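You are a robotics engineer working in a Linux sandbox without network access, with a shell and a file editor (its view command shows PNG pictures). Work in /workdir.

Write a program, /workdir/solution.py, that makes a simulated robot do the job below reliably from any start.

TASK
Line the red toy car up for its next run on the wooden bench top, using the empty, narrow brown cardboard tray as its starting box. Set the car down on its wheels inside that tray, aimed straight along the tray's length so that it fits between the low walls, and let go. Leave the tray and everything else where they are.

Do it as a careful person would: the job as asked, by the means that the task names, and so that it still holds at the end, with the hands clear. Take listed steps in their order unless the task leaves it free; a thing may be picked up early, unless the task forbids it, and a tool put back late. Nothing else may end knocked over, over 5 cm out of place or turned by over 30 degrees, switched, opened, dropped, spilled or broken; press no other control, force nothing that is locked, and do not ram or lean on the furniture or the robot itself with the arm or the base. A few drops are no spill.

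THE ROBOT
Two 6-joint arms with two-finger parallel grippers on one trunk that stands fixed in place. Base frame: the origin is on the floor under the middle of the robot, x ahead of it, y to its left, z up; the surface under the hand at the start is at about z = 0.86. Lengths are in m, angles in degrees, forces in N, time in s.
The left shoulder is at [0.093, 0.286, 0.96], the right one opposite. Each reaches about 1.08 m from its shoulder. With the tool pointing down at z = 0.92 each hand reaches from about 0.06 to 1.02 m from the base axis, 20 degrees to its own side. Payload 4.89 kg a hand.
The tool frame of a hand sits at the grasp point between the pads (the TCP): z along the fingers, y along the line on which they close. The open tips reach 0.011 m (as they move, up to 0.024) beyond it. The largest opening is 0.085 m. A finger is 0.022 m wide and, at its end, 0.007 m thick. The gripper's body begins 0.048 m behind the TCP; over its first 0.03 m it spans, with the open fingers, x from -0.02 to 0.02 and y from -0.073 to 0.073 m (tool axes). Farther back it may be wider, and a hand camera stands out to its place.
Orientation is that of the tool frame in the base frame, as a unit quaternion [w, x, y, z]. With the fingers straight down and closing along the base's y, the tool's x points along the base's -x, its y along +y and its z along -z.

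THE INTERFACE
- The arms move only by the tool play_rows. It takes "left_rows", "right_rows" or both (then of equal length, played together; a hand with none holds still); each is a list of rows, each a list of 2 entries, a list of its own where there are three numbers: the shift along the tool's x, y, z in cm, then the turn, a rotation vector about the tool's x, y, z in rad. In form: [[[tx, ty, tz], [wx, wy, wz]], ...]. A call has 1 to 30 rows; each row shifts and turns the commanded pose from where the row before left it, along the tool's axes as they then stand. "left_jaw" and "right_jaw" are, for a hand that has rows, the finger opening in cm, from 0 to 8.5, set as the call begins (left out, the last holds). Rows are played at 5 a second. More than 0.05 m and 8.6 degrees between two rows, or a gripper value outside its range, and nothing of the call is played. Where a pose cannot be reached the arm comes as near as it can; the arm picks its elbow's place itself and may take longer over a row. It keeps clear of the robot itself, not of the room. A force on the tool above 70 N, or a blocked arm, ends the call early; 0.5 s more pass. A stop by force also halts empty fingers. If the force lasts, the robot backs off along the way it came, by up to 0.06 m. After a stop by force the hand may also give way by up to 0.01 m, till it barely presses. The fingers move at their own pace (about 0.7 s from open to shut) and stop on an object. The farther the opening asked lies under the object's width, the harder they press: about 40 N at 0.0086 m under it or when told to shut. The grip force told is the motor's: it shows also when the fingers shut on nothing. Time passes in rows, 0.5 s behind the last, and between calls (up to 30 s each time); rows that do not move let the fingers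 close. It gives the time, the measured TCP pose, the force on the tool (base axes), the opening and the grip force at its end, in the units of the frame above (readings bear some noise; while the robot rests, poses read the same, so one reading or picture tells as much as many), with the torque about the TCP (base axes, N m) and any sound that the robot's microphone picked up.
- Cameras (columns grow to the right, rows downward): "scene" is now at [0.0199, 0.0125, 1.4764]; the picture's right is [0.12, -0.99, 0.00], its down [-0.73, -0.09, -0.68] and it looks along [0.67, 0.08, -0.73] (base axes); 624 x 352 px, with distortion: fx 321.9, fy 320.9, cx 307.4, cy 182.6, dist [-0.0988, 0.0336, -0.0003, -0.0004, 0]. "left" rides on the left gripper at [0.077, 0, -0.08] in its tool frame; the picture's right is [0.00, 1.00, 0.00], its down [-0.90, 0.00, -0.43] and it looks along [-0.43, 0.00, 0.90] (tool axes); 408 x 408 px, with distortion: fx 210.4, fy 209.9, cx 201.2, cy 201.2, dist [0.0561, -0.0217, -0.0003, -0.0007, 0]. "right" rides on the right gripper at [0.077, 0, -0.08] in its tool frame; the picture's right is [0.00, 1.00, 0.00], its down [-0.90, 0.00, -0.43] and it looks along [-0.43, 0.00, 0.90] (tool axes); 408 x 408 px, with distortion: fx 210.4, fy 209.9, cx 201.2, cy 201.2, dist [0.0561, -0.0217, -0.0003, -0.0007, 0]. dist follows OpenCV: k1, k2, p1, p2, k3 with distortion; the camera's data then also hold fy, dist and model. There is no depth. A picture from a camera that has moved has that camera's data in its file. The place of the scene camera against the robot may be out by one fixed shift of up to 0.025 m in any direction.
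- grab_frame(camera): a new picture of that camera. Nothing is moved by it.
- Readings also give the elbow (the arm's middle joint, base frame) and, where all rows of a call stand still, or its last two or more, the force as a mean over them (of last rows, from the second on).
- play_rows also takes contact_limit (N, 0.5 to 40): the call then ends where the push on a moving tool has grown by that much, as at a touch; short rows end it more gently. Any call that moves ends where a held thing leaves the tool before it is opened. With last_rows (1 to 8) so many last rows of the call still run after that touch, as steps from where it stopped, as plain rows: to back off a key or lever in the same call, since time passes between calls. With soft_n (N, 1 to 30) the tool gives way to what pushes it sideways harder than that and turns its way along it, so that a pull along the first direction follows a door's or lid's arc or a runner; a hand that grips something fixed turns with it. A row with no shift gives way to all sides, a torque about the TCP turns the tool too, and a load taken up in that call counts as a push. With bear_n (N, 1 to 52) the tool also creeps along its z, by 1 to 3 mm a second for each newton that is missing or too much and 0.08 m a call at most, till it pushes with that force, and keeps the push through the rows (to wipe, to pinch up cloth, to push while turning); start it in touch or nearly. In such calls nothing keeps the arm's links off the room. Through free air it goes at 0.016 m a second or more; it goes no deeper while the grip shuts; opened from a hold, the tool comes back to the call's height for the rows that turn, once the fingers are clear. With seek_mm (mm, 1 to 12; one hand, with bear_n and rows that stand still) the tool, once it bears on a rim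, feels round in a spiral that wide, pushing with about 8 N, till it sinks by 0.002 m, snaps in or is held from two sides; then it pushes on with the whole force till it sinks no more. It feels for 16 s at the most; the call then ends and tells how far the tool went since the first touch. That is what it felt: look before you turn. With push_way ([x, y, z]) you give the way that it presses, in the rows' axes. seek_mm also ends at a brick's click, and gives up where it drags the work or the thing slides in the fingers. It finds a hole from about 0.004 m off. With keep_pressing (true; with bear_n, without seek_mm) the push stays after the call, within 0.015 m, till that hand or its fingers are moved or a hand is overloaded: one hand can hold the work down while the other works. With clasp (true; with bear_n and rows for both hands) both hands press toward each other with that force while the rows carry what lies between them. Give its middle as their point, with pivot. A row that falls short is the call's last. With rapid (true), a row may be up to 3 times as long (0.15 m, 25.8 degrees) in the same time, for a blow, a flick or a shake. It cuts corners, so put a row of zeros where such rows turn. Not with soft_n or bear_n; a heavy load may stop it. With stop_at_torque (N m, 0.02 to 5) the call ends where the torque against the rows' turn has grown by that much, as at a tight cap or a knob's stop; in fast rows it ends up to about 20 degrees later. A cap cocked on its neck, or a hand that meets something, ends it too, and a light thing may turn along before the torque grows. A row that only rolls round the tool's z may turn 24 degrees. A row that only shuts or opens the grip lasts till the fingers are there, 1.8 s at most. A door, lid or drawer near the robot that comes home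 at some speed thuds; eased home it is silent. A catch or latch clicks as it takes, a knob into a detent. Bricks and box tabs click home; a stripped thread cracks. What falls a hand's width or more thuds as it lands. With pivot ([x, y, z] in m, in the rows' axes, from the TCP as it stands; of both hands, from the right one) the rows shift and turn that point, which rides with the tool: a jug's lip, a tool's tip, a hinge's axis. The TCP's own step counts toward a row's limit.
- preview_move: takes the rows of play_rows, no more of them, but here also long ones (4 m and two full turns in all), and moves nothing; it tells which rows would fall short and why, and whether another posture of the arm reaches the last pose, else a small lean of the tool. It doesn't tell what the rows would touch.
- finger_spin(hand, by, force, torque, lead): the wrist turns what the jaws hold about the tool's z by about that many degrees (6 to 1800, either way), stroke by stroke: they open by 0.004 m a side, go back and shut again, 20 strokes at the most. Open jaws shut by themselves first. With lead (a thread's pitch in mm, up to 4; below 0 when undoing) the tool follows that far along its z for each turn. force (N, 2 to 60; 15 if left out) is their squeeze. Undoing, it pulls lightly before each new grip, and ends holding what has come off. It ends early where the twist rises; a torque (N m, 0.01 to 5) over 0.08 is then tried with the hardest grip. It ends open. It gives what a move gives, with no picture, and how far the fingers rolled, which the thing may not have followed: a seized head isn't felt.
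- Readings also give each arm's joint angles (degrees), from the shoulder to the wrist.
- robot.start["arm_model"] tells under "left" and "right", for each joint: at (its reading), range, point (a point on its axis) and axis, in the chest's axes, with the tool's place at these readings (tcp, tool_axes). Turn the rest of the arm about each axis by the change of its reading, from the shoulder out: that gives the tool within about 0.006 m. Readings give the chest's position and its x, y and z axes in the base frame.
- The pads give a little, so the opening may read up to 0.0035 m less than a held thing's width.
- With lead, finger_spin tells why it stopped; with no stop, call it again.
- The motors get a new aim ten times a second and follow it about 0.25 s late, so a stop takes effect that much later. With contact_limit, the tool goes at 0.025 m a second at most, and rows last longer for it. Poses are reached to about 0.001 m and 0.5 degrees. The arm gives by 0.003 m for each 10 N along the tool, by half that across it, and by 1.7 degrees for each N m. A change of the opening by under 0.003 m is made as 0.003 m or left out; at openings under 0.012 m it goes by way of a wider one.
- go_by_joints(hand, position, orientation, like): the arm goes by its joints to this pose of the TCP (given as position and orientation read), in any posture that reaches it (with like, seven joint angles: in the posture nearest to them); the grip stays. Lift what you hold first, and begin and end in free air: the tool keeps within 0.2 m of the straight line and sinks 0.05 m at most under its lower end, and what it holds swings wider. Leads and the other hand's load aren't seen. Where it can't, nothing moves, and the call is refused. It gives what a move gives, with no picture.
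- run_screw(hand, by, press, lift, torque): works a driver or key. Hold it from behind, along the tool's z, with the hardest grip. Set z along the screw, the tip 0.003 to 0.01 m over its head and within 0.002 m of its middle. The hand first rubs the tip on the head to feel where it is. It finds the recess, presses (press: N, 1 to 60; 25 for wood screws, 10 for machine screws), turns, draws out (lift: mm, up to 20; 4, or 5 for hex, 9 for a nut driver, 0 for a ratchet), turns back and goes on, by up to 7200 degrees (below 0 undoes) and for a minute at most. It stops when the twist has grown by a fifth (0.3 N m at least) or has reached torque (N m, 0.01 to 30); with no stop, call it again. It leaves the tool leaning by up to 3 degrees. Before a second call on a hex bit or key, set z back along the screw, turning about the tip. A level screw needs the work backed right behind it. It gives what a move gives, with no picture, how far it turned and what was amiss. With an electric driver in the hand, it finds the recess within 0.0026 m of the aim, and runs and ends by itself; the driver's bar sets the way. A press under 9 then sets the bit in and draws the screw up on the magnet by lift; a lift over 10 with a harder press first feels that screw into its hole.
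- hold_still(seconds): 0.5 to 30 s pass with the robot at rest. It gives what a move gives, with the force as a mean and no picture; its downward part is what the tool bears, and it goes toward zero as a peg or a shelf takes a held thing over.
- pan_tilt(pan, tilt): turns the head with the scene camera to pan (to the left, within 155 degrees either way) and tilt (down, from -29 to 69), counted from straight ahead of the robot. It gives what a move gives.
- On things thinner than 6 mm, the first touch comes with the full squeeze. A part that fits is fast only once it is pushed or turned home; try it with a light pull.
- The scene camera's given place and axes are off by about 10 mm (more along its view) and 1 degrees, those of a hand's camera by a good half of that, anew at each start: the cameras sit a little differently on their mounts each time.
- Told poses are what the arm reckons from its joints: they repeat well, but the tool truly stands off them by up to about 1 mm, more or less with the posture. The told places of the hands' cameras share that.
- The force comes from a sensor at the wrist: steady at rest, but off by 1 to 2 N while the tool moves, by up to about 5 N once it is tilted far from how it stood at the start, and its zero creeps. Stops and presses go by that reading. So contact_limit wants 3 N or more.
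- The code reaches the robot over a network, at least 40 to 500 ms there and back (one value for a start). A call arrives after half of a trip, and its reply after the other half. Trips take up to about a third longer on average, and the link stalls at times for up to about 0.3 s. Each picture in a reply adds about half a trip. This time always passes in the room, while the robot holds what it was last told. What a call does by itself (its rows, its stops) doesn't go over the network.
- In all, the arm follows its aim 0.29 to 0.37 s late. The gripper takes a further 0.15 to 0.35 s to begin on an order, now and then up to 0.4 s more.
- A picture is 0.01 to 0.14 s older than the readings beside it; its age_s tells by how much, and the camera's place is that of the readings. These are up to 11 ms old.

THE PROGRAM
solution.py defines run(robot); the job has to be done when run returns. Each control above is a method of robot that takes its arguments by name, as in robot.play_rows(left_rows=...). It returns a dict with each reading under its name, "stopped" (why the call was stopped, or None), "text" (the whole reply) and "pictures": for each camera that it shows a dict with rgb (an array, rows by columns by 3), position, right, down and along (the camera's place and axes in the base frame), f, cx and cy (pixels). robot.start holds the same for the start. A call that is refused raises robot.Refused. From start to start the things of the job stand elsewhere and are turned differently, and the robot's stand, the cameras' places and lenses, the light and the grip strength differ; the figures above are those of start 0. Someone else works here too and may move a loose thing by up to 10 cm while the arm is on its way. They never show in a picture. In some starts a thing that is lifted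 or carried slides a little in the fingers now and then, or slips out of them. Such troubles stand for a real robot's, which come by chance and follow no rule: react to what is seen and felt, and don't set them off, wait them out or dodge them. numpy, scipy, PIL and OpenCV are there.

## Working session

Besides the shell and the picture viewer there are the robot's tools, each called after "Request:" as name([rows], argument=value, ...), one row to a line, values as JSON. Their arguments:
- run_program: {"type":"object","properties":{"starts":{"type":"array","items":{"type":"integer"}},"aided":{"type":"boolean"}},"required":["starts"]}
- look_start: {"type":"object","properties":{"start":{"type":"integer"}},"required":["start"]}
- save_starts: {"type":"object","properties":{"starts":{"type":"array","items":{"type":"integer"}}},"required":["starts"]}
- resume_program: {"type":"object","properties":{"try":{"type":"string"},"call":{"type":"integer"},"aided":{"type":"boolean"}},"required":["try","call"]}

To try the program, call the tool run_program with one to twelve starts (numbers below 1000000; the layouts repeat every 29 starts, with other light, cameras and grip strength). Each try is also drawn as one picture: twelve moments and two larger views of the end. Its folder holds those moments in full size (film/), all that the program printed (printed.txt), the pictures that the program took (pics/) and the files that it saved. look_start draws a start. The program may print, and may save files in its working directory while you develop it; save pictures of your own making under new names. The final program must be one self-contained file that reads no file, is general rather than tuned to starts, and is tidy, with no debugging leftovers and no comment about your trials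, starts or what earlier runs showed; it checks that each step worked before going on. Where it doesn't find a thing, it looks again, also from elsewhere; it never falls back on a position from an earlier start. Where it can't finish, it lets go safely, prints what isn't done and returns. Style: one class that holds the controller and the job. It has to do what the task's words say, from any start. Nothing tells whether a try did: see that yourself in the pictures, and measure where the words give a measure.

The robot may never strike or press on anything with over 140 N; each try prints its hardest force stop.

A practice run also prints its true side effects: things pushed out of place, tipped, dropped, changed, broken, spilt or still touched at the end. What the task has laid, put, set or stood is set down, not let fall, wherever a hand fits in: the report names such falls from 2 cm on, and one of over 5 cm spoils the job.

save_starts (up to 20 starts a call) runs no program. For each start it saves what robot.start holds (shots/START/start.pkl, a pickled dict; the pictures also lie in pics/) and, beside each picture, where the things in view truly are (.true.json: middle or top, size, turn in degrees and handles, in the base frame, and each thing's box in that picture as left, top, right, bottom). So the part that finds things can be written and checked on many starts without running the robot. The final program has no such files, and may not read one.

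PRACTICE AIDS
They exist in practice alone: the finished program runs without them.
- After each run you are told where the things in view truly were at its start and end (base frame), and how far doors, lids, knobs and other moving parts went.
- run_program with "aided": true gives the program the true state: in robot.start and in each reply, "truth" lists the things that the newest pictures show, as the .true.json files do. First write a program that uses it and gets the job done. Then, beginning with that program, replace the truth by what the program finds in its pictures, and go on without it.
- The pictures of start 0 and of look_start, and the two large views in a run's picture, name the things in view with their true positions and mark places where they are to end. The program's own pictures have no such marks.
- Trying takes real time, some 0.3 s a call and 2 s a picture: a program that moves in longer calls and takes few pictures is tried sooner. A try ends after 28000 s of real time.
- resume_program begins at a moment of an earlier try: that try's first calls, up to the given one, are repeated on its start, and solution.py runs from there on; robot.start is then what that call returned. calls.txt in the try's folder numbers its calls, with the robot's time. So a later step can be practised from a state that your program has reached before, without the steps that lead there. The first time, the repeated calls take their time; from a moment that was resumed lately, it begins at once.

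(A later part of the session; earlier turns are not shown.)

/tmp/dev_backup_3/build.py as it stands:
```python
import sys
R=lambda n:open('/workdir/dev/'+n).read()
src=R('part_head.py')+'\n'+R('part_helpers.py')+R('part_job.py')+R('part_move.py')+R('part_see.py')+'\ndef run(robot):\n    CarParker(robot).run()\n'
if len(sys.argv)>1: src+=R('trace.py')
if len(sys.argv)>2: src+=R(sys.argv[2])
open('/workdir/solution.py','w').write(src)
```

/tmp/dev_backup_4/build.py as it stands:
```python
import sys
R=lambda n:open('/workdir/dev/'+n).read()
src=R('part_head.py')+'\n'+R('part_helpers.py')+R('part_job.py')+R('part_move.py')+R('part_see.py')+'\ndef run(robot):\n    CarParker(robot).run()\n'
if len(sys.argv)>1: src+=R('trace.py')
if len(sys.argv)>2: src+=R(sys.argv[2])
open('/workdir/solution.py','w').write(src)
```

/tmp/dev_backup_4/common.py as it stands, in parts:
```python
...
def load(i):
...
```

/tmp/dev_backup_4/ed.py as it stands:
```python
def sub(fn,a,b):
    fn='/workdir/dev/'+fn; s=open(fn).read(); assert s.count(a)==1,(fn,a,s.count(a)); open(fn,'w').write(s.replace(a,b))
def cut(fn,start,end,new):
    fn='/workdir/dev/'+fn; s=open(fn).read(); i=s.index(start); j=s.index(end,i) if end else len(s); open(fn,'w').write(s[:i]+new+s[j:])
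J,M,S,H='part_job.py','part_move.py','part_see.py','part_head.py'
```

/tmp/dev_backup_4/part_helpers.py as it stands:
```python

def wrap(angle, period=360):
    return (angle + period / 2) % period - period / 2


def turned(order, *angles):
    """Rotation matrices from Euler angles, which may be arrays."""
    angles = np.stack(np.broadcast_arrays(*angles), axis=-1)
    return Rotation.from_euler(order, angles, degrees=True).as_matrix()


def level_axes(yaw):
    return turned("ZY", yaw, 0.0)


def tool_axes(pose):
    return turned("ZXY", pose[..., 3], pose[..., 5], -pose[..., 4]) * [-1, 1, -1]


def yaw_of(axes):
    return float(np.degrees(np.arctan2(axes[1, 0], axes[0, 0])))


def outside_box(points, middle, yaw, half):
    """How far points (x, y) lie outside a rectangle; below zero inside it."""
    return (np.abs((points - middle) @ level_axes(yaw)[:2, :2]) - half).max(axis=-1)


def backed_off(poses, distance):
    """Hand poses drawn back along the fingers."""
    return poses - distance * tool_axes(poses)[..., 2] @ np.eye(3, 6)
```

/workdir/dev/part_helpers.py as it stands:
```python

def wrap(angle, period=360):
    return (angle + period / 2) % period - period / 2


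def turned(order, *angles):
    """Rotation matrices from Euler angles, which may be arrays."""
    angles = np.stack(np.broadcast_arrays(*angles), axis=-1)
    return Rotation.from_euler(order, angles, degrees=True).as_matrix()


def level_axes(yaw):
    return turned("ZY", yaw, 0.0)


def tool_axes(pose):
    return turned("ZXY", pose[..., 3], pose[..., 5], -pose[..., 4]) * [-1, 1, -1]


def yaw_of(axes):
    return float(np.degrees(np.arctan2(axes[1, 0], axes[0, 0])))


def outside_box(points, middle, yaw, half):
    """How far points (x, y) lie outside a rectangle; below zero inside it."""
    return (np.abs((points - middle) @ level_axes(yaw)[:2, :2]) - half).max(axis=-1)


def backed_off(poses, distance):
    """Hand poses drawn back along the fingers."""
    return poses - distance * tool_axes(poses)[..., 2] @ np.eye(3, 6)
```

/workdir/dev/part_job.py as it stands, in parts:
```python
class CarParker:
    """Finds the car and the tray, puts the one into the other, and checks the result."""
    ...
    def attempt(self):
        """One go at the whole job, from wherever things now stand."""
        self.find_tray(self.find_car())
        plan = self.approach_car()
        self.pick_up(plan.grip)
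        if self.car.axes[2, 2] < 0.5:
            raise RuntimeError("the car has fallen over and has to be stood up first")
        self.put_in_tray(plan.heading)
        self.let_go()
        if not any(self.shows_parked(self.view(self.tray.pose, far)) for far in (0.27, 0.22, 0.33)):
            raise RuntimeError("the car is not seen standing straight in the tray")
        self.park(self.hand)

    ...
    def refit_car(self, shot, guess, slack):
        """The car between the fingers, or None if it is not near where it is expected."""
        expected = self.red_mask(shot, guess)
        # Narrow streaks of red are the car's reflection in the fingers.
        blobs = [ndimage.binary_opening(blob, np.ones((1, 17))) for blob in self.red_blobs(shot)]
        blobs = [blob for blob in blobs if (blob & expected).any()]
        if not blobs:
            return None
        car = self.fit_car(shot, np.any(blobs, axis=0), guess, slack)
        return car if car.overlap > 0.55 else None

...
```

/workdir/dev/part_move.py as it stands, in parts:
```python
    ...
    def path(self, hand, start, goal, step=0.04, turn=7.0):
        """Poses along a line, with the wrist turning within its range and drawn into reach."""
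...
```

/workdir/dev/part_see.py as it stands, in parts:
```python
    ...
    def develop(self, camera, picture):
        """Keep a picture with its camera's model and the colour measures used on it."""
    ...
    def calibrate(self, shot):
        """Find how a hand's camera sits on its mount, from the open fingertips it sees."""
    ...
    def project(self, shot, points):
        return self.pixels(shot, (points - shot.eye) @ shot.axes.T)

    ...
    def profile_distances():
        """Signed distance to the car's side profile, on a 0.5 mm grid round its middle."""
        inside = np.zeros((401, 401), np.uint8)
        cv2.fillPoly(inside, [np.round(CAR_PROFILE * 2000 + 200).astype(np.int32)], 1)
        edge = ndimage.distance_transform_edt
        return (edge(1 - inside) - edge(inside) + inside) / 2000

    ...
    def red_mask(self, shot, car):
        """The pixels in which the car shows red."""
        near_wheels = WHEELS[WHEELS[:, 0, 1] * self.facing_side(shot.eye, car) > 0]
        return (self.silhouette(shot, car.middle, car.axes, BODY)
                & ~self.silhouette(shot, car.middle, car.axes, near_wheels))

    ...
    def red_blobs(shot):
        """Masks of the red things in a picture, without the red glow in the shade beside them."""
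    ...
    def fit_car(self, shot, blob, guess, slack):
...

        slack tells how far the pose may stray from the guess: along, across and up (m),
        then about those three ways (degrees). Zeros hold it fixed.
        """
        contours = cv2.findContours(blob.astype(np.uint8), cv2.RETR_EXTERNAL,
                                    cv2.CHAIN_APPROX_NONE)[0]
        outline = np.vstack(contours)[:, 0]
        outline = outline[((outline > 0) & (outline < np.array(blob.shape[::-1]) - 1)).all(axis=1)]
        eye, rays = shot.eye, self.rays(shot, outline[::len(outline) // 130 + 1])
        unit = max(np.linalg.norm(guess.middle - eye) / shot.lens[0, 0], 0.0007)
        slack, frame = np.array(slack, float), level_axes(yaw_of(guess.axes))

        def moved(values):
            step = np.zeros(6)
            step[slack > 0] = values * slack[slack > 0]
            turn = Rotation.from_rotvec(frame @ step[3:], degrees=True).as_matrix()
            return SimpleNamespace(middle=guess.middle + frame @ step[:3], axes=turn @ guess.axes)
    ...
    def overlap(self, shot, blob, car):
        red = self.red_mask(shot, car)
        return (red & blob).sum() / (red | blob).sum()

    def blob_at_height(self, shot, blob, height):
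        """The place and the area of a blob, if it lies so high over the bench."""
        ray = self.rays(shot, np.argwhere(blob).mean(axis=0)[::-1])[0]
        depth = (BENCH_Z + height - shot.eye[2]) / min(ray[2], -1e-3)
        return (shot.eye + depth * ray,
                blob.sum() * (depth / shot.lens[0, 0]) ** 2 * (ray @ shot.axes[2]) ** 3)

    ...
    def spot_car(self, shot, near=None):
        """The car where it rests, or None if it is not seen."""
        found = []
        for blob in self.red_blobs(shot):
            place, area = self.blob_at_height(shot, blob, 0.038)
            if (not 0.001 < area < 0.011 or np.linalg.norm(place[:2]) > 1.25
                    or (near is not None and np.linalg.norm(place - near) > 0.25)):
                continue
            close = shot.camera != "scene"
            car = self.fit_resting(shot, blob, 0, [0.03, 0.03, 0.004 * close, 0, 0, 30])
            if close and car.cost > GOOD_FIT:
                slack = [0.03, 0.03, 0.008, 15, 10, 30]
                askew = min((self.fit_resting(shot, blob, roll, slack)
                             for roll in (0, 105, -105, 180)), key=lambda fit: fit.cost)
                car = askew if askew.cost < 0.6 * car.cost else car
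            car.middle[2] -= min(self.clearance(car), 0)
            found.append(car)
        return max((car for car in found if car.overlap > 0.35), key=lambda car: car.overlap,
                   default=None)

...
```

```bash
cd /workdir/dev && cat > t_blob.py <<'EOF'
# t_blob.py run:i ... : picture, redness, blobs against the model at the true pose
from t_obs import *
ims=[]
for a in sys.argv[1:]:
    r,i=a.split(':'); i=int(i); d=pickle.load(open(f'/workdir/runs/{r}/log.pkl','rb'))
    j=S.CarParker(N(start=d['start']))
    for l in d['log'][:i+1]:
        j.state=l['state']; sh=j.develop(l['cam'],l['pic'])
    if sh.camera!='scene': j.calibrate([s for s in j.shots if s.camera==sh.camera and s.jaws_open][-1])
    t=[t for t in l['truth'] if t['name']=='toy car'][0]; c=np.array(t['centre'])
    blobs=j.red_blobs(sh); al=np.any(blobs,axis=0)
    cars=[N(middle=c,axes=S.turned('ZX',t['yaw']+f,s*t['tilt'])) for f in (0,180) for s in (1,-1)]
    car=max(cars,key=lambda c:j.overlap(sh,al,c)); print(a,[int(b.sum()) for b in blobs],'ov %.2f'%j.overlap(sh,al,car), 'area',[round(j.blob_at_height(sh,b,0.038)[1]*1e4,1) for b in blobs])
    P=np.argwhere(j.red_mask(sh,car)); h=int(np.ptp(P,axis=0).max()*0.62); u,v=(P.min(0)+P.max(0))//2; sl=(slice(max(u-h,0),max(u-h,0)+2*h),slice(max(v-h,0),max(v-h,0)+2*h))
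    m=np.dstack([al&~blobs[0],j.red_mask(sh,car),al]).astype(np.uint8)*255
    red=np.dstack([np.clip(sh.redness*200+60,0,255)]*3).astype(np.uint8)
    ims.append(np.vstack([cv2.resize(x[sl],(270,270),interpolation=0) for x in (l['pic']['rgb'][...,::-1],red,m)]))
cv2.imwrite('/tmp/a.png',np.hstack(ims))
EOF
python3 t_blob.py 019_start91:14 019_start91:15 019_start91:16 019_start92:12 019_start92:15 019_start92:16
```

```text
019_start91:14 [1900, 34] ov 0.68 area [np.float64(24.4), np.float64(0.4)]
019_start91:15 [3299, 88] ov 0.62 area [np.float64(20.3), np.float64(0.5)]
019_start91:16 [5246, 899, 291] ov 0.52 area [np.float64(10.8), np.float64(2.7), np.float64(0.7)]
019_start92:12 [669] ov 0.39 area [np.float64(15.2)]
019_start92:15 [1223, 26] ov 0.44 area [np.float64(16.3), np.float64(0.3)]
019_start92:16 [1673, 468, 81] ov 0.40 area [np.float64(9.6), np.float64(3.4), np.float64(0.5)]
```

View /tmp/a.png

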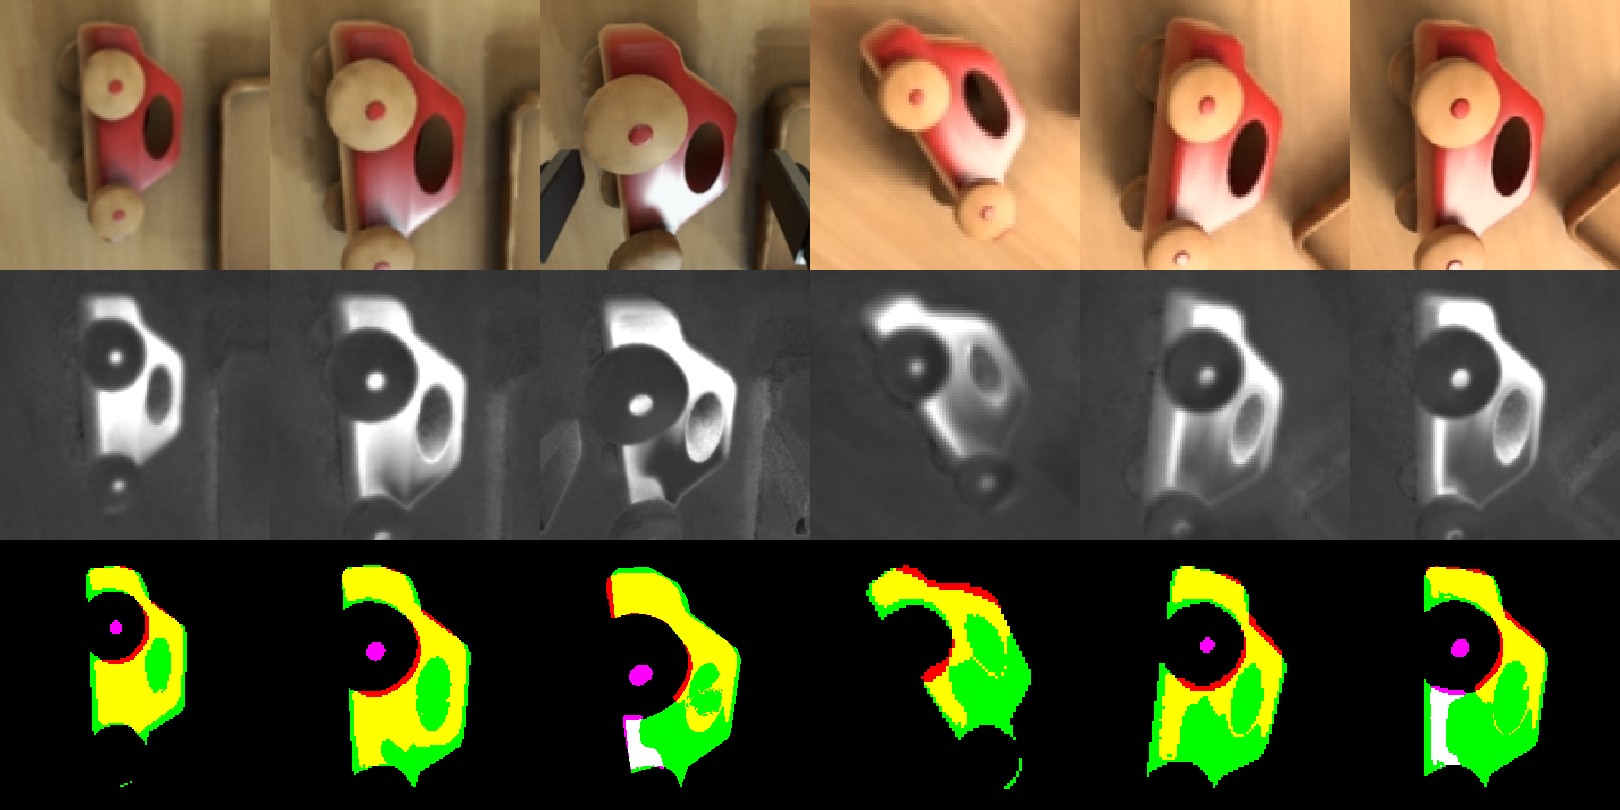

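```bash
cd /workdir/dev && cat > mk_lying.py <<'EOF'
from t_obs import *
import os
out=[]
for f in sorted(glob.glob('../runs/01[89]_start*')+glob.glob('../runs/0[2-9]?_start*')):
    if not os.path.exists(f+'/log.pkl'): continue
    d=pickle.load(open(f+'/log.pkl','rb'))
    if not any(t['name']=='toy car' and t.get('tilt',0)>60 for l in d['log'] for t in l['truth'] or []): continue
    j=S.CarParker(N(start=d['start'])); seen=set()
    for i,l in enumerate(d['log']):
        if not l['truth'] or l['cam']=='scene': continue
        j.state=l['state']
        if j.state[l['cam']+'_finger_gap']<0.084: continue
        sh=j.develop(l['cam'],l['pic'])
        if sum(s.camera==sh.camera for s in j.shots)<9: j.calibrate(sh)
        T={t['name']:t for t in l['truth'] if 'centre' in t}
        if T.get('toy car',{}).get('tilt',0)<60: continue
        key=tuple(np.round(np.r_[sh.eye,sh.axes[2]]/0.02))
        if key in seen: continue
        seen.add(key)
        out.append(dict(run=f[8:],i=i,cam=l['cam'],pic=l['pic'],state=l['state'],mount=j.mounts[l['cam']].copy(),T=T))
pickle.dump(out,open('/tmp/lying.pkl','wb')); print(len(out))
EOF
cat > t_lying.py <<'EOF'
from t_obs import *
np.set_printoptions(precision=1,suppress=True)
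j=S.CarParker.__new__(S.CarParker); j.profile=j.profile_distances(); j.mounts={}
for x in pickle.load(open('/tmp/lying.pkl','rb')):
    j.state=x['state']; j.shots=[]; j.mounts[x['cam']]=x['mount']; j.hand=x['cam']; sh=j.develop(x['cam'],x['pic'])
    t=x['T']['toy car']; c=np.array(t['centre']); dist=np.linalg.norm(c-sh.eye)
    if dist<0.14:
        cs=[j.refit_car(sh,N(middle=c+[.002,.002,0],axes=S.turned('ZX',t['yaw']+f,s*t['tilt'])),[0.01, 0.01, 0.004, 1, 1, 8]) for f in (0,180) for s in (1,-1)]
        car=max([k for k in cs if k],key=lambda k:k.overlap,default=None)
    else: car=j.spot_car(sh,c)
    if car is None: print(x['run'],x['i'],'d%.2f'%dist,'none',j.project(sh,c)); continue
    e=(car.middle-c)*1000; tilt=np.degrees(np.arccos(min(1,car.axes[2,2])))
    print(x['run'],x['i'],'d%.2f'%dist,np.array([np.linalg.norm(e[:2]),e[2],abs(S.wrap(S.yaw_of(car.axes)-t['yaw'],180)),tilt-t['tilt'],car.cost]),t['tilt'],'ov %.2f'%car.overlap)
EOF
python3 build.py; python3 mk_lying.py; python3 t_lying.py
cat > /tmp/e7.py <<'EOF'
import sys; sys.path.insert(0,'/workdir/dev')
from ed import *
sub(S,'''        eye, rays = shot.eye,''','''        # Where the red fades slowly, glare ends it and not an edge.
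        slope = np.hypot(*np.gradient(shot.redness))[outline[:, 1], outline[:, 0]]
        outline = outline[slope >= min(0.07, np.median(slope))]
        eye, rays = shot.eye,''')
sub(S,'0.001 < area < 0.011','0.0007 < area < 0.011')
sub(S,'car.overlap > 0.35)','car.overlap > 0.3)')
sub(J,'return car if car.overlap > 0.55 else None','return car if car.overlap > (0.55 if is_upright(car) else 0.3) else None')
sub(J,'if self.car.axes[2, 2] < 0.5:','if not is_upright(self.car):')
sub('part_helpers.py','''def outside_box(''','''def is_upright(car):
    return car.axes[2, 2] > 0.5


def outside_box(''')
EOF
python3 /tmp/e7.py; python3 build.py; echo; python3 t_lying.py
```

```text
41
018_start79 20 d0.36 [5.4 1.6 0.3 2.9 7.5] 111 ov 0.78
018_start79 21 d0.33 [5.7 1.6 0.2 3.1 6.9] 111 ov 0.79
018_start79 22 d0.26 [ 2.6  2.8  0.   2.6 20.3] 111 ov 0.85
018_start79 23 d0.27 [ 1.   1.4  0.7  1.7 11.1] 111 ov 0.78
018_start79 25 d0.36 [5.6 2.6 0.1 2.6 8.2] 111 ov 0.79
018_start79 26 d0.33 [5.9 2.  0.1 3.1 6.7] 111 ov 0.81
018_start79 27 d0.26 [ 2.5  3.2  0.4  2.1 11.2] 111 ov 0.84
018_start79 28 d0.27 [ 1.5  0.7  0.9  1.8 11.4] 111 ov 0.77
018_start79 31 d0.34 [5.4 1.2 0.2 3.2 6.3] 111 ov 0.81
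018_start79 32 d0.26 [ 2.9  3.   0.1  2.2 11.2] 111 ov 0.84
018_start79 35 d0.36 [5.2 1.  0.2 2.7 7.1] 111 ov 0.77
018_start79 40 d0.36 [4.9 1.  0.3 2.8 7.8] 111 ov 0.80
019_start91 11 d0.38 [ 2.7  1.5  0.2  4.4 10.9] 111 ov 0.73
019_start91 12 d0.36 [ 2.4  3.7  1.6  9.  15.5] 111 ov 0.73
019_start91 13 d0.24 [ 1.6 15.6  1.9  6.6 21.2] 111 ov 0.71
019_start91 14 d0.26 [ 1.7  1.2  0.3 -2.8 11.4] 111 ov 0.75
019_start91 15 d0.18 [ 2.9  3.2  0.5 -0.6 30.1] 111 ov 0.67
019_start91 16 d0.13 none [183.6 251.3]
019_start91 18 d0.38 [ 1.8  2.5  1.4  4.5 11.3] 111 ov 0.74
019_start91 19 d0.36 [ 2.7  3.3  1.   8.7 13.8] 111 ov 0.73
019_start91 20 d0.25 [ 1.7 13.6  1.4  7.4 18.3] 111 ov 0.75
019_start91 21 d0.26 [ 1.8  1.9  0.3 -2.9 10.5] 111 ov 0.75
019_start91 28 d0.26 [ 1.5  1.4  0.1 -2.9  9.6] 111 ov 0.76
019_start91 32 d0.38 [ 2.2  2.   0.2  5.3 10.6] 111 ov 0.73
019_start91 36 d0.18 [ 1.7  1.7  0.5 -0.1 29.1] 111 ov 0.67
019_start91 37 d0.12 none [183.5 252.2]
019_start91 42 d0.26 [ 1.8  1.5  0.5 -2.7  9.9] 111 ov 0.74
019_start91 60 d0.38 [2.9 1.5 0.2 4.4 9.7] 111 ov 0.73
019_start91 61 d0.36 [ 2.3  3.6  1.3  8.5 13.7] 111 ov 0.74
019_start92 12 d0.36 [18.8  8.3  9.1 19.7 55.8] 111 ov 0.37
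019_start92 13 d0.33 none [202.6  97.2]
019_start92 14 d0.26 none [120.9 -30.1]
019_start92 15 d0.27 [ 4.9  6.4  2.1  1.3 57.6] 111 ov 0.50
019_start92 16 d0.19 none [194.6 193.4]
019_start92 20 d0.26 none [152.7 -55.2]
019_start92 21 d0.27 [ 5.3  6.4  1.5  0.2 58.7] 111 ov 0.52
019_start92 22 d0.19 none [195.4 202.2]
019_start92 26 d0.35 none [201.6 160.7]
019_start92 27 d0.33 none [201.4  97.7]
019_start92 40 d0.19 none [195.6 191.9]
019_start92 45 d0.27 [ 6.7  6.6  2.3  0.6 44.2] 111 ov 0.53

018_start79 20 d0.36 [5.4 1.6 0.3 2.9 7.5] 111 ov 0.78
018_start79 21 d0.33 [5.7 1.6 0.2 3.1 6.9] 111 ov 0.79
018_start79 22 d0.26 [ 2.9  3.4  0.1  2.8 17.2] 111 ov 0.85
018_start79 23 d0.27 [ 1.   1.4  0.6  2.  11.2] 111 ov 0.77
018_start79 25 d0.36 [5.6 2.6 0.1 2.6 8.2] 111 ov 0.79
018_start79 26 d0.33 [5.9 2.  0.1 3.1 6.7] 111 ov 0.81
018_start79 27 d0.26 [3.  4.  0.  2.2 9.4] 111 ov 0.83
018_start79 28 d0.27 [ 1.5  0.7  0.8  1.6 12.2] 111 ov 0.77
018_start79 31 d0.34 [5.4 1.2 0.2 3.2 6.3] 111 ov 0.81
018_start79 32 d0.26 [3.1 3.5 0.2 2.1 9. ] 111 ov 0.83
018_start79 35 d0.36 [5.2 1.  0.2 2.7 7.1] 111 ov 0.77
018_start79 40 d0.36 [5.  1.  0.3 2.7 7. ] 111 ov 0.80
019_start91 11 d0.38 [ 2.7  1.5  0.2  4.4 10.9] 111 ov 0.73
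019_start91 12 d0.36 [ 2.3  3.7  1.6  8.8 15.6] 111 ov 0.73
019_start91 13 d0.24 [ 1.8 15.9  2.1  6.4 21.5] 111 ov 0.71
019_start91 14 d0.26 [ 1.7  1.2  0.3 -2.8 11.4] 111 ov 0.75
019_start91 15 d0.18 [ 1.3  1.   1.  -0.1 11.8] 111 ov 0.68
019_start91 16 d0.13 [ 2.6  2.6  0.9  1.9 46.1] 111 ov 0.44
019_start91 18 d0.38 [ 3.3  1.9  0.9  4.4 11.1] 111 ov 0.74
019_start91 19 d0.36 [ 2.7  3.3  1.   8.5 14. ] 111 ov 0.72
019_start91 20 d0.25 [ 1.7 13.6  1.4  7.4 18.8] 111 ov 0.75
019_start91 21 d0.26 [ 1.8  1.9  0.3 -2.9 10.5] 111 ov 0.75
019_start91 28 d0.26 [ 1.5  1.4  0.1 -2.9  9.6] 111 ov 0.76
019_start91 32 d0.38 [ 2.2  2.   0.2  5.3 10.6] 111 ov 0.73
019_start91 36 d0.18 [ 1.2  0.9  0.8  0.  13.2] 111 ov 0.67
019_start91 37 d0.12 [ 2.6  3.1  0.9  1.9 48.1] 111 ov 0.44
019_start91 42 d0.26 [ 1.8  1.4  0.7 -2.9 11.7] 111 ov 0.75
019_start91 60 d0.38 [2.9 1.5 0.2 4.4 9.7] 111 ov 0.73
019_start91 61 d0.36 [ 2.4  3.7  1.3  8.7 13.3] 111 ov 0.74
019_start92 12 d0.36 [22.7 15.4 16.3 24.5 52. ] 111 ov 0.34
019_start92 13 d0.33 none [202.6  97.2]
019_start92 14 d0.26 none [120.9 -30.1]
019_start92 15 d0.27 [13.9  8.  10.8  9.5 60.9] 111 ov 0.40
019_start92 16 d0.19 none [194.6 193.4]
019_start92 20 d0.26 none [152.7 -55.2]
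019_start92 21 d0.27 [11.3  9.2  4.7  2.9 57.9] 111 ov 0.49
019_start92 22 d0.19 none [195.4 202.2]
019_start92 26 d0.35 [21.7 10.6 13.8 22.7 51.7] 111 ov 0.35
019_start92 27 d0.33 none [201.4  97.7]
019_start92 40 d0.19 none [195.6 191.9]
019_start92 45 d0.27 [10.7  5.1 13.  10.2 46.7] 111 ov 0.41
```

```bash
cd /workdir/dev && ls && wc -l part_*.py && cat part_head.py part_helpers.py part_job.py
```

```text
aided.py
build.py
common.py
ed.py
feas.py
mk_data.py
mk_lying.py
part_head.py
part_helpers.py
part_job.py
part_move.py
part_see.py
prof.py
rect.py
summ.py
t_blob.py
t_caps.py
t_check.py
t_coarse.py
t_fing.py
t_guess.py
t_hold.py
t_hold2.py
t_lying.py
t_map.py
t_map2.py
t_obs.py
t_plan.py
t_prof.py
t_see.py
t_shape.py
t_spot.py
trace.py
x_drop.py
x_move.py
x_tip.py
   75 part_head.py
   37 part_helpers.py
  350 part_job.py
  230 part_move.py
  417 part_see.py
 1109 total
"""Set the red toy car down on its wheels, lengthwise, in the cardboard tray.

Lengths are in m and angles in degrees, in the base frame unless said otherwise.
A hand pose is (x, y, z, heading, lean, roll): the fingers point down, close across the
heading, lean toward it and roll about it. A tray pose is (x, y, yaw). The car's frame has
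its origin in the middle of the car, x toward its nose and z toward its roof.
"""
import itertools
from types import SimpleNamespace

import cv2
import numpy as np
from scipy import ndimage
from scipy.optimize import least_squares, minimize
from scipy.spatial import cKDTree
from scipy.spatial.transform import Rotation

UP = np.array([0.0, 0.0, 1.0])
BENCH_Z = 0.86

# The car: a side profile (x, z) drawn out across the body's width, on four wheels.
CAR_PROFILE = np.array([(-58.5, -16), (-61.5, -13), (-61.5, 1), (-57, 4), (-47, 7), (-33, 27.5),
                        (-28, 30), (13, 30), (17, 28), (28, 7), (54, 1), (59.5, -2.5),
                        (62, -11), (58, -16.5)]) / 1000
CAR_HALF_BODY = 0.0195
BODY_RISE = 0.007  # of the body's middle over that of the whole car
WORN_EDGE = 0.0005  # by which the red paint ends short of the outline
CAR_HALF = np.array([0.0625, 0.031, 0.031])
WHEEL_X, WHEEL_Z, WHEEL_RADIUS = 0.0365, -0.0145, 0.0165
WHEELS = np.array([[(x + WHEEL_RADIUS * np.cos(a), side * y, WHEEL_Z + WHEEL_RADIUS * np.sin(a))
                    for a in np.radians(range(0, 360, 15)) for y in (CAR_HALF_BODY, CAR_HALF[1])]
                   for x in (-WHEEL_X, WHEEL_X) for side in (-1, 1)])
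BODY = np.array([[(x, y, z) for x, z in (a, b, (0, 0)) for y in (-CAR_HALF_BODY, CAR_HALF_BODY)]
                 for a, b in zip(CAR_PROFILE, np.roll(CAR_PROFILE, 1, axis=0))])
CAR_CORNERS = np.vstack([*BODY, *WHEELS])

TRAY_HALF = np.array([0.095, 0.040])
TRAY_WALL, TRAY_FLOOR, TRAY_HEIGHT = 0.004, 0.004, 0.022
BOTTLE_RADIUS, BOTTLE_HEIGHT = 0.03, 0.162

# The outline of an open fingertip, in mm in the tool's frame: ends, outward way, samples.
FINGERTIP_EDGES = [((9.6, 43.6, 10), (9.6, 49, 10), (0.6, 0, 0.8), 7),
                   ((7.6, 42.6, 10), (-7.6, 42.6, 10), (0, -1, 0), 8),
                   ((-9.6, 42.6, 7), (-9.6, 42.6, -15), (-0.7, -0.7, 0), 8),
                   ((9.6, 50, 8), (9.6, 50, -1), (0.5, 0.8, 0), 5)]
# The open gripper in the tool's frame: pads, links and body, each between two rectangles.
OPEN_GRIPPER = np.array([
    [(x, side * y, z) for z, half, *ys in part for x in (-half, half) for y in ys]
    for part in ([(11, 11, 42, 51), (-28, 11, 42, 56)], [(-26, 16, 42, 68), (-48, 19, 24, 58)],
                 [(-55, 20, 0, 52), (-68, 30, 0, 36)]) for side in (-1, 1)]) / 1000

# The map of the bench: square cells in front of the robot.
CELL = 0.005
MAP = np.moveaxis(np.mgrid[0.25:1.35:CELL, -0.7:0.8:CELL], 0, -1)

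# The arms. The wrist's middle lies HAND_LENGTH behind the TCP, beside the arm's plane.
SIDE = {"left": 1, "right": -1}
UPPER_ARM, FOREARM, ARM_REACH = 0.425, 0.392, 0.811
HAND_LENGTH, WRIST_LINK, WRIST_OFFSET, WRIST_SPIN = 0.242, 0.100, 0.134, 166
LINK_RADIUS = 0.055
CAMERA_PLACE = np.array([0.077, 0.0, -0.080])
FINGER_REACH = 0.021  # of the tips beyond the TCP, when they hold the car
# Balls (x, y, z, radius) that enclose a hand, in the tool's frame.
HAND_BALLS = np.array([(0, 0.048, 0, 0.016), (0, -0.048, 0, 0.016), (0, 0.052, -0.05, 0.025),
                       (0, -0.052, -0.05, 0.025), (0.077, 0, -0.088, 0.028), (0, 0, -0.10, 0.045),
                       (0, 0, -0.17, 0.045), (0, 0, -HAND_LENGTH, 0.065)])

CARRY_HEIGHT = 0.046  # of the wheels over the bench: clear of the rim, yet no long way down
LIFT = np.array([0, 0, CARRY_HEIGHT, 0, 0, 0])
WHEELS_DOWN = (TRAY_FLOOR + TRAY_HEIGHT) / 2  # lower wheels are on the floor, not on the rim
END_MARGIN = 0.010  # to be seen between the parked car and the tray's end walls
LOOSE_GRIP = 0.032  # depth of the car's middle under the TCP at which only its roof is held
RIGHTING_ROLL = 55  # takes a car that lay on its side past its tipping point
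GOOD_FIT = 45  # cost of an outline fit up to which no other pose of the car is tried
ATTEMPTS = 8

def wrap(angle, period=360):
    return (angle + period / 2) % period - period / 2


def turned(order, *angles):
    """Rotation matrices from Euler angles, which may be arrays."""
    angles = np.stack(np.broadcast_arrays(*angles), axis=-1)
    return Rotation.from_euler(order, angles, degrees=True).as_matrix()


def level_axes(yaw):
    return turned("ZY", yaw, 0.0)


def tool_axes(pose):
    return turned("ZXY", pose[..., 3], pose[..., 5], -pose[..., 4]) * [-1, 1, -1]


def yaw_of(axes):
    return float(np.degrees(np.arctan2(axes[1, 0], axes[0, 0])))


def is_upright(car):
    return car.axes[2, 2] > 0.5


def outside_box(points, middle, yaw, half):
    """How far points (x, y) lie outside a rectangle; below zero inside it."""
    return (np.abs((points - middle) @ level_axes(yaw)[:2, :2]) - half).max(axis=-1)


def backed_off(poses, distance):
    """Hand poses drawn back along the fingers."""
    return poses - distance * tool_axes(poses)[..., 2] @ np.eye(3, 6)


class CarParker:
    """Finds the car and the tray, puts the one into the other, and checks the result."""

    def __init__(self, robot):
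        self.robot, self.state = robot, robot.start
        chest = np.array(self.state["chest position"])
        self.arm_bases = {hand: chest + robot.start["arm_model"][hand]["point"][0] for hand in SIDE}
        self.profile = self.profile_distances()
        self.mounts = {camera: np.zeros(4) for camera in (*SIDE, "scene")}
        self.shots, self.failed_grips = [], []
        self.hand = "left"
        self.clear_rim = 0.35  # how clear a rim must be; less is asked after each miss
        self.car = self.tray = self.held = self.picked_at = self.obstacles = self.bare = None
        for hand in SIDE:
            self.develop(hand, robot.start["pictures"][hand])

    # ----------------------------------------------------------------- the job

    def run(self):
        for _ in range(ATTEMPTS):
            if self.succeeds(self.attempt):
                print("Done: the car stands on its wheels in the tray, along its length.")
                return
            self.make_safe()
        print("Not done: the car is not lined up in the tray.")

    def succeeds(self, step):
        """Run a step. One that does not work raises RuntimeError."""
        try:
            step()
            return True
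        except (RuntimeError, self.robot.Refused) as trouble:
            print(f"Setback: {trouble}")
            return False

    def attempt(self):
        """One go at the whole job, from wherever things now stand."""
        self.find_tray(self.find_car())
        plan = self.approach_car()
        self.pick_up(plan.grip)
        if not is_upright(self.car):
            raise RuntimeError("the car has fallen over and has to be stood up first")
        self.put_in_tray(plan.heading)
        self.let_go()
        if not any(self.shows_parked(self.view(self.tray.pose, far)) for far in (0.27, 0.22, 0.33)):
            raise RuntimeError("the car is not seen standing straight in the tray")
        self.park(self.hand)

    def make_safe(self):
        """Empty the hand, setting the car down first if it is still held."""
        for step in (self.carry_aside, self.touch_down):
            if self.held is not None and self.grips_something():
                self.succeeds(step)
        if self.gap() < 0.08 or self.pose(self.hand)[2] < BENCH_Z + 0.1:
            self.succeeds(self.let_go)

    def use(self, hand):
        if hand != self.hand:
            self.park(self.hand)
        self.hand = hand

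    def view(self, pose, distance):
        """Take a picture of a place (x, y, yaw) with the working hand."""
        self.move(self.hand, self.view_pose(self.hand, pose[:2], pose[2], distance))
        return self.look(self.hand)

    def search_views(self):
        """Pictures of the bench: from the head, then from each hand in turn."""
        for hand in sorted(SIDE, key=lambda hand: hand != self.hand):
            self.park(hand)
        for pan, tilt in ((5, 38), (25, 42), (-20, 42)):
            self.state = self.robot.pan_tilt(pan=pan, tilt=tilt)
            yield self.look("scene")
        for hand, y in (("left", 0.35), ("left", 0.1), ("right", -0.1)):
            self.use(hand)
            self.move(hand, np.array([0.68, y, 1.17, 0, 5, 0]))
            yield self.look(hand)

    def find_car(self):
        """Spot the car, then look at it from high above, and past it. Returns these pictures."""
        for shot in self.search_views():
            self.car = shot.car = self.spot_car(shot)
            if self.car is not None:
                self.use("left" if self.car.middle[1] > -0.02 else "right")
                above = self.view(np.r_[self.car.middle[:2], 0], 0.38)
                self.sight_car(above)
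                self.move(self.hand, self.pose(self.hand) + [0, 0, 0, 0, 20, 0])
                return [shot, above, self.look(self.hand)]
        raise RuntimeError("the car is not to be seen")

    def tray_guesses(self, overviews):
        """Rough poses of the tray: where it last was, then what the pictures suggest."""
        if self.tray is not None:
            yield self.tray.pose
        tried = []
        for shots in itertools.chain([overviews], ([shot] for shot in self.search_views())):
            found = [guess for shot in shots for guess in self.spot_trays(shot)]
            for _, pose in sorted(found, key=lambda guess: -guess[0])[:2]:
                if all(np.linalg.norm(pose[:2] - place) > 0.05 for place in tried):
                    tried.append(pose[:2])
                    yield pose

    def find_tray(self, overviews):
        """Measure the tray from above, with the hand that is likely to do the job."""
        for guess in itertools.islice(self.tray_guesses(overviews), 8):
            for _ in range(3):
                self.tray = SimpleNamespace(pose=guess, doubt=0.1)
                self.map_obstacles()
                plan = self.plan_grip(self.hand if self.picked_at is not None else None)
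                self.use(plan.hand if plan else "left")
                shot = self.view(np.r_[guess[:2], plan.heading if plan else guess[2]], 0.24)
                shot.car = self.spot_car(shot, self.car.middle)
                tray = self.fit_tray(shot, guess, 0.12, 60)
                if tray.clear < self.clear_rim or not self.is_brown(tray):
                    break
                if (tray.seen > 0.3 and np.linalg.norm(tray.pose[:2] - guess[:2]) < 0.05
                        and abs(tray.pose[2] - guess[2]) < 20):
                    self.tray = tray
                    return
                guess = tray.pose
        self.tray = None
        self.clear_rim *= 0.75
        raise RuntimeError("the tray is not to be seen")

    def shows_parked(self, shot):
        """Whether a picture shows all four wheels down between the tray's walls."""
        car = shot.car = self.spot_car(shot, np.r_[self.tray.pose[:2], BENCH_Z])
        if car is None:
            return False
        tray = self.fit_tray(shot, self.tray.pose, 0.03, 9)
        room = TRAY_HALF - TRAY_WALL - [END_MARGIN, 0]
        overhang = outside_box((car.middle + CAR_CORNERS @ car.axes.T)[:, :2],
                               tray.pose[:2], tray.pose[2], room).max()
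        return (tray.clear > self.clear_rim and overhang < 0.003 and car.axes[2, 2] > 0.985
                and abs(wrap(yaw_of(car.axes) - tray.pose[2], 180)) < 5
                and self.clearance(car) < WHEELS_DOWN)

    def sight_car(self, shot):
        """Find the car again in a hand's picture. Returns how far off it was thought."""
        before, shot.car = self.car, self.spot_car(shot, self.car.middle)
        if shot.car is None:
            raise RuntimeError("the car is no longer where it was")
        self.car = shot.car
        turn = abs(wrap(yaw_of(self.car.axes) - yaw_of(before.axes), 180))
        return np.linalg.norm(self.car.middle - before.middle) + 0.06 * np.radians(turn)

    def approach_car(self):
        """Close in on the car, looking and planning anew, until it is just before the fingers."""
        distance = 0.15
        for _ in range(8):
            self.map_obstacles()
            plan = self.plan_grip(self.hand)
            if plan is None:
                raise RuntimeError("the car is out of reach")
            if plan.hand != self.hand or abs(wrap(plan.grip[3] - self.pose(self.hand)[3])) > 45:
                distance = 0.15
            self.use(plan.hand)
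            if distance == 0.15 and self.pose(self.hand)[2] < BENCH_Z + 0.12:
                self.move(self.hand, backed_off(self.pose(self.hand), 0.08))
            self.move(self.hand, backed_off(plan.grip, distance))
            error = self.sight_car(self.look(self.hand))
            if distance == 0.07 and error < 0.012:
                skew = wrap(plan.grip[3] - yaw_of(self.car.axes), 180)
                heading = plan.grip[3] - (skew if abs(skew) < 5 else 0)
                plan.grip = self.grip_poses(self.grip_point(), heading, *plan.grip[4:])
                return plan
            distance = 0.07 if error < 0.06 else 0.15
        raise RuntimeError("the car does not stay in one place")

    def pick_up(self, grip):
        hand = self.hand
        self.move(hand, backed_off(grip, 0.055))
        if not self.move(hand, grip, step=0.005, contact_limit=8):
            self.failed_grips.append(backed_off(grip, HAND_LENGTH))
            raise RuntimeError("the fingers met something on the way to the car")
        shot = self.look(hand)
        seen = self.refit_car(shot, self.car, [0.01, 0.01, 0.004, 1, 1, 8])
        if seen is None or np.linalg.norm((seen.middle - self.car.middle)[:2]) > 0.012:
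            raise RuntimeError("the car is not between the fingers")
        shot.car = seen
        self.set_jaws(0.0)
        if self.picked_at is None or self.tray_distance(self.car) > 0.03:
            self.picked_at = self.car.middle[:2]
        if not -0.006 < self.gap() - 2 * CAR_HALF_BODY < 0.012:
            self.failed_grips.append(backed_off(grip, HAND_LENGTH))
            raise RuntimeError("the fingers did not close on the car's sides")
        self.held = SimpleNamespace(lean=grip[4])
        self.note_hold(seen)
        self.move(hand, grip + LIFT, step=0.012)
        self.check_grip()

    def refit_car(self, shot, guess, slack):
        """The car between the fingers, or None if it is not near where it is expected."""
        expected = self.red_mask(shot, guess)
        # Narrow streaks of red are the car's reflection in the fingers.
        blobs = [ndimage.binary_opening(blob, np.ones((1, 17))) for blob in self.red_blobs(shot)]
        blobs = [blob for blob in blobs if (blob & expected).any()]
        if not blobs:
            return None
        car = self.fit_car(shot, np.any(blobs, axis=0), guess, slack)
        return car if car.overlap > (0.55 if is_upright(car) else 0.3) else None

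    def note_hold(self, car):
        """Note how the car sits in the fingers, which centre it and square it to their faces."""
        position, axes = self.tool_frame(self.hand)
        nose = car.axes[:, 0] @ axes * [1, 0, 1]
        nose /= np.linalg.norm(nose)
        across = np.array([0.0, 1.0, 0.0])
        side = max((way * axis for way in (-1, 1) for axis in (across, np.cross(nose, across))),
                   key=lambda side: car.axes[:, 1] @ axes @ side)
        roof = np.cross(nose, side)
        self.held.middle = (car.middle - position) @ axes * [1, 0, 1] - BODY_RISE * roof * across
        self.held.axes = np.c_[nose, side, roof]
        level_lean = np.degrees(np.arctan(-nose[2] / nose[0]))
        if abs(level_lean - self.held.lean) > 7:
            self.held.lean = level_lean

    def check_grip(self):
        """See that the car is still held, and how it now sits between the fingers."""
        for _ in range(2):
            if not self.grips_something():
                raise RuntimeError("the car slipped out of the fingers")
            shot = self.look(self.hand)
            position, axes = self.tool_frame(self.hand)
            fits = []
            for sunk, pitch in ((0.0, 0), (0.02, 10)):
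                guess = self.held_car(position - sunk * UP, axes)
                fit = self.refit_car(shot, guess, [0.01, 0.002, 0.015, 0, pitch, 1])
                if fit is not None:
                    fit.cost += 2 * pitch  # a pitch shows poorly, so it needs a far better fit
                    fits.append(fit)
            shot.car = min(fits, key=lambda fit: fit.cost, default=None)
            if shot.car is not None:
                self.car = shot.car
                self.note_hold(shot.car)
                return
            self.state = self.robot.hold_still(seconds=0.5)
        raise RuntimeError("the car does not sit in the fingers as it did")

    def tray_distance(self, car):
        """How far the car's nearest wheel is from the tray, seen from above."""
        wheels = (car.middle + WHEELS @ car.axes.T)[..., :2]
        return outside_box(wheels, self.tray.pose[:2], self.tray.pose[2], TRAY_HALF).min()

    def carry(self, place, heading):
        """Carry the car low to a place, in stretches with a look at the grip after each.

        Over the tray the stretches are short, since a car that has sunk would drag it along.
        """
        hand = self.hand
        for _ in range(30):
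            pose, goal = self.pose(hand), self.holding_pose(place, heading, CARRY_HEIGHT)
            over_tray = self.tray_distance(self.car) < 0.01
            if pose[2] - self.car.middle[2] > LOOSE_GRIP + 0.006 * over_tray:
                self.touch_down()
                self.let_go()
                raise RuntimeError("the car slid to the fingertips and has to be gripped anew")
            way = self.path(hand, pose, goal, step=0.02, turn=6)
            rest = way[-1] - pose
            if np.linalg.norm(rest[:3]) < 0.004 and abs(wrap(rest[3])) < 2:
                return
            if goal[2] - pose[2] > 0.005:
                way = self.path(hand, pose, np.r_[pose[:2], goal[2], pose[3:]], step=0.012)
            cars = [self.held_car(p[:3], tool_axes(p)) for p in (pose, *way)]
            wheels = [car.middle + WHEELS.mean(axis=1) @ car.axes.T for car in cars]
            travel = np.linalg.norm(np.diff(wheels, axis=0)[..., :2], axis=-1).max(axis=1)
            risk = travel * [1.0 if self.tray_distance(car) < 0.008 else 0.3 for car in cars[1:]]
            self.follow(hand, way[:max(np.count_nonzero(np.cumsum(risk) < 0.045), 1)])
            self.check_grip()
        raise RuntimeError("the hand does not get to its goal")

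    def tray_has_moved(self, in_view):
        """Whether the latest picture shows the tray a little off its place, which is corrected.

        The car hides the tray's ends, so a tray that is far off has to be measured anew with
        an empty hand. Less is asked of a picture in which most of the rim may be hidden.
        """
        shot, pose = self.shots[-1], self.tray.pose
        near, far = self.fit_tray(shot, pose, 0.012, 3), self.fit_tray(shot, pose, 0.13, 45)
        clear = near.clear > 0.8 * self.clear_rim
        elsewhere = (far.clear > 0.16 / self.clear_rim and far.seen > 0.2
                     and far.merit > 1.3 * near.merit + 0.02)
        if elsewhere or (in_view and not clear):
            self.tray.doubt = 0.1
            self.clear_rim *= 0.75
            raise RuntimeError("the tray is no longer where it was")
        change = (near.pose - pose) @ level_axes(pose[2]) * [0, 1, 1]
        moved = clear and (np.abs(change[1:]) > ([0.003, 2.5] if in_view else [0.008, 5])).any()
        if moved:
            self.tray.pose = pose + level_axes(pose[2]) @ change
        return moved

    def touch_down(self):
        """Lower the held car until it bears on something."""
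        pose = self.pose(self.hand)
        pose[2] = BENCH_Z + 0.03
        self.move(self.hand, pose, step=0.003, contact_limit=5)
        if not self.state["stopped"]:
            raise RuntimeError("the car did not touch down")

    def put_in_tray(self, heading):
        """Bring the car over the tray and lower it until its wheels stand on the tray's floor."""
        hand = self.hand
        self.tray = self.fit_tray(self.tray.shot, self.tray.pose, 0.012, 3)
        for _ in range(6):
            pose = self.tray.pose
            heading += wrap(pose[2] - heading, 180)
            usable = [h for h in (heading, heading + 180) if self.reachable(
                hand, self.holding_pose(pose, h, CARRY_HEIGHT - 0.01))]
            if not usable:
                raise RuntimeError("the tray is out of reach with this grip")
            heading = usable[0]
            # Unless the camera is low, the car hides the tray from right above it.
            peek = 0.05 * (self.held.lean < 10) * level_axes(heading)[:2, 0]
            self.carry(pose[:2] + peek, heading)
            if self.tray_has_moved(in_view=True):
                continue
            self.carry(pose[:2], heading)
            if self.tray_has_moved(in_view=False):
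                continue
            self.move(hand, self.holding_pose(pose, heading, TRAY_HEIGHT + 0.012), step=0.006)
            self.touch_down()
            self.check_grip()
            if self.clearance(self.car) < WHEELS_DOWN and not self.tray_has_moved(in_view=False):
                return
        raise RuntimeError("the car does not go down between the tray's walls")

    def carry_aside(self):
        """Carry the car over the bare bench, to where the next grip on it is easier.

        One that had fallen over is rolled there, so that it settles toward its wheels.
        """
        hand = self.hand
        pose, best = self.pose(hand), None
        for cost, place, heading, roll in sorted(self.aside_options(), key=lambda option: option[0]):
            if best is not None and cost >= best.cost:
                break
            over = self.holding_pose(place, heading, CARRY_HEIGHT)
            down = self.holding_pose(place, heading, 0.0, roll)
            if self.reachable(hand, np.array([over - LIFT / 2, down])).all():
                way = np.vstack([self.path(hand, pose, over), self.path(hand, over, down)])
                cost += self.crowding(hand, way, laden=True) / 100
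                if best is None or cost < best.cost:
                    best = SimpleNamespace(cost=cost, place=place, heading=heading, roll=roll)
        if best is None:
            raise RuntimeError("there is no free place in reach")
        self.carry(best.place, best.heading)
        if best.roll:
            self.move(hand, self.holding_pose(best.place, best.heading, 0.015, best.roll))
```

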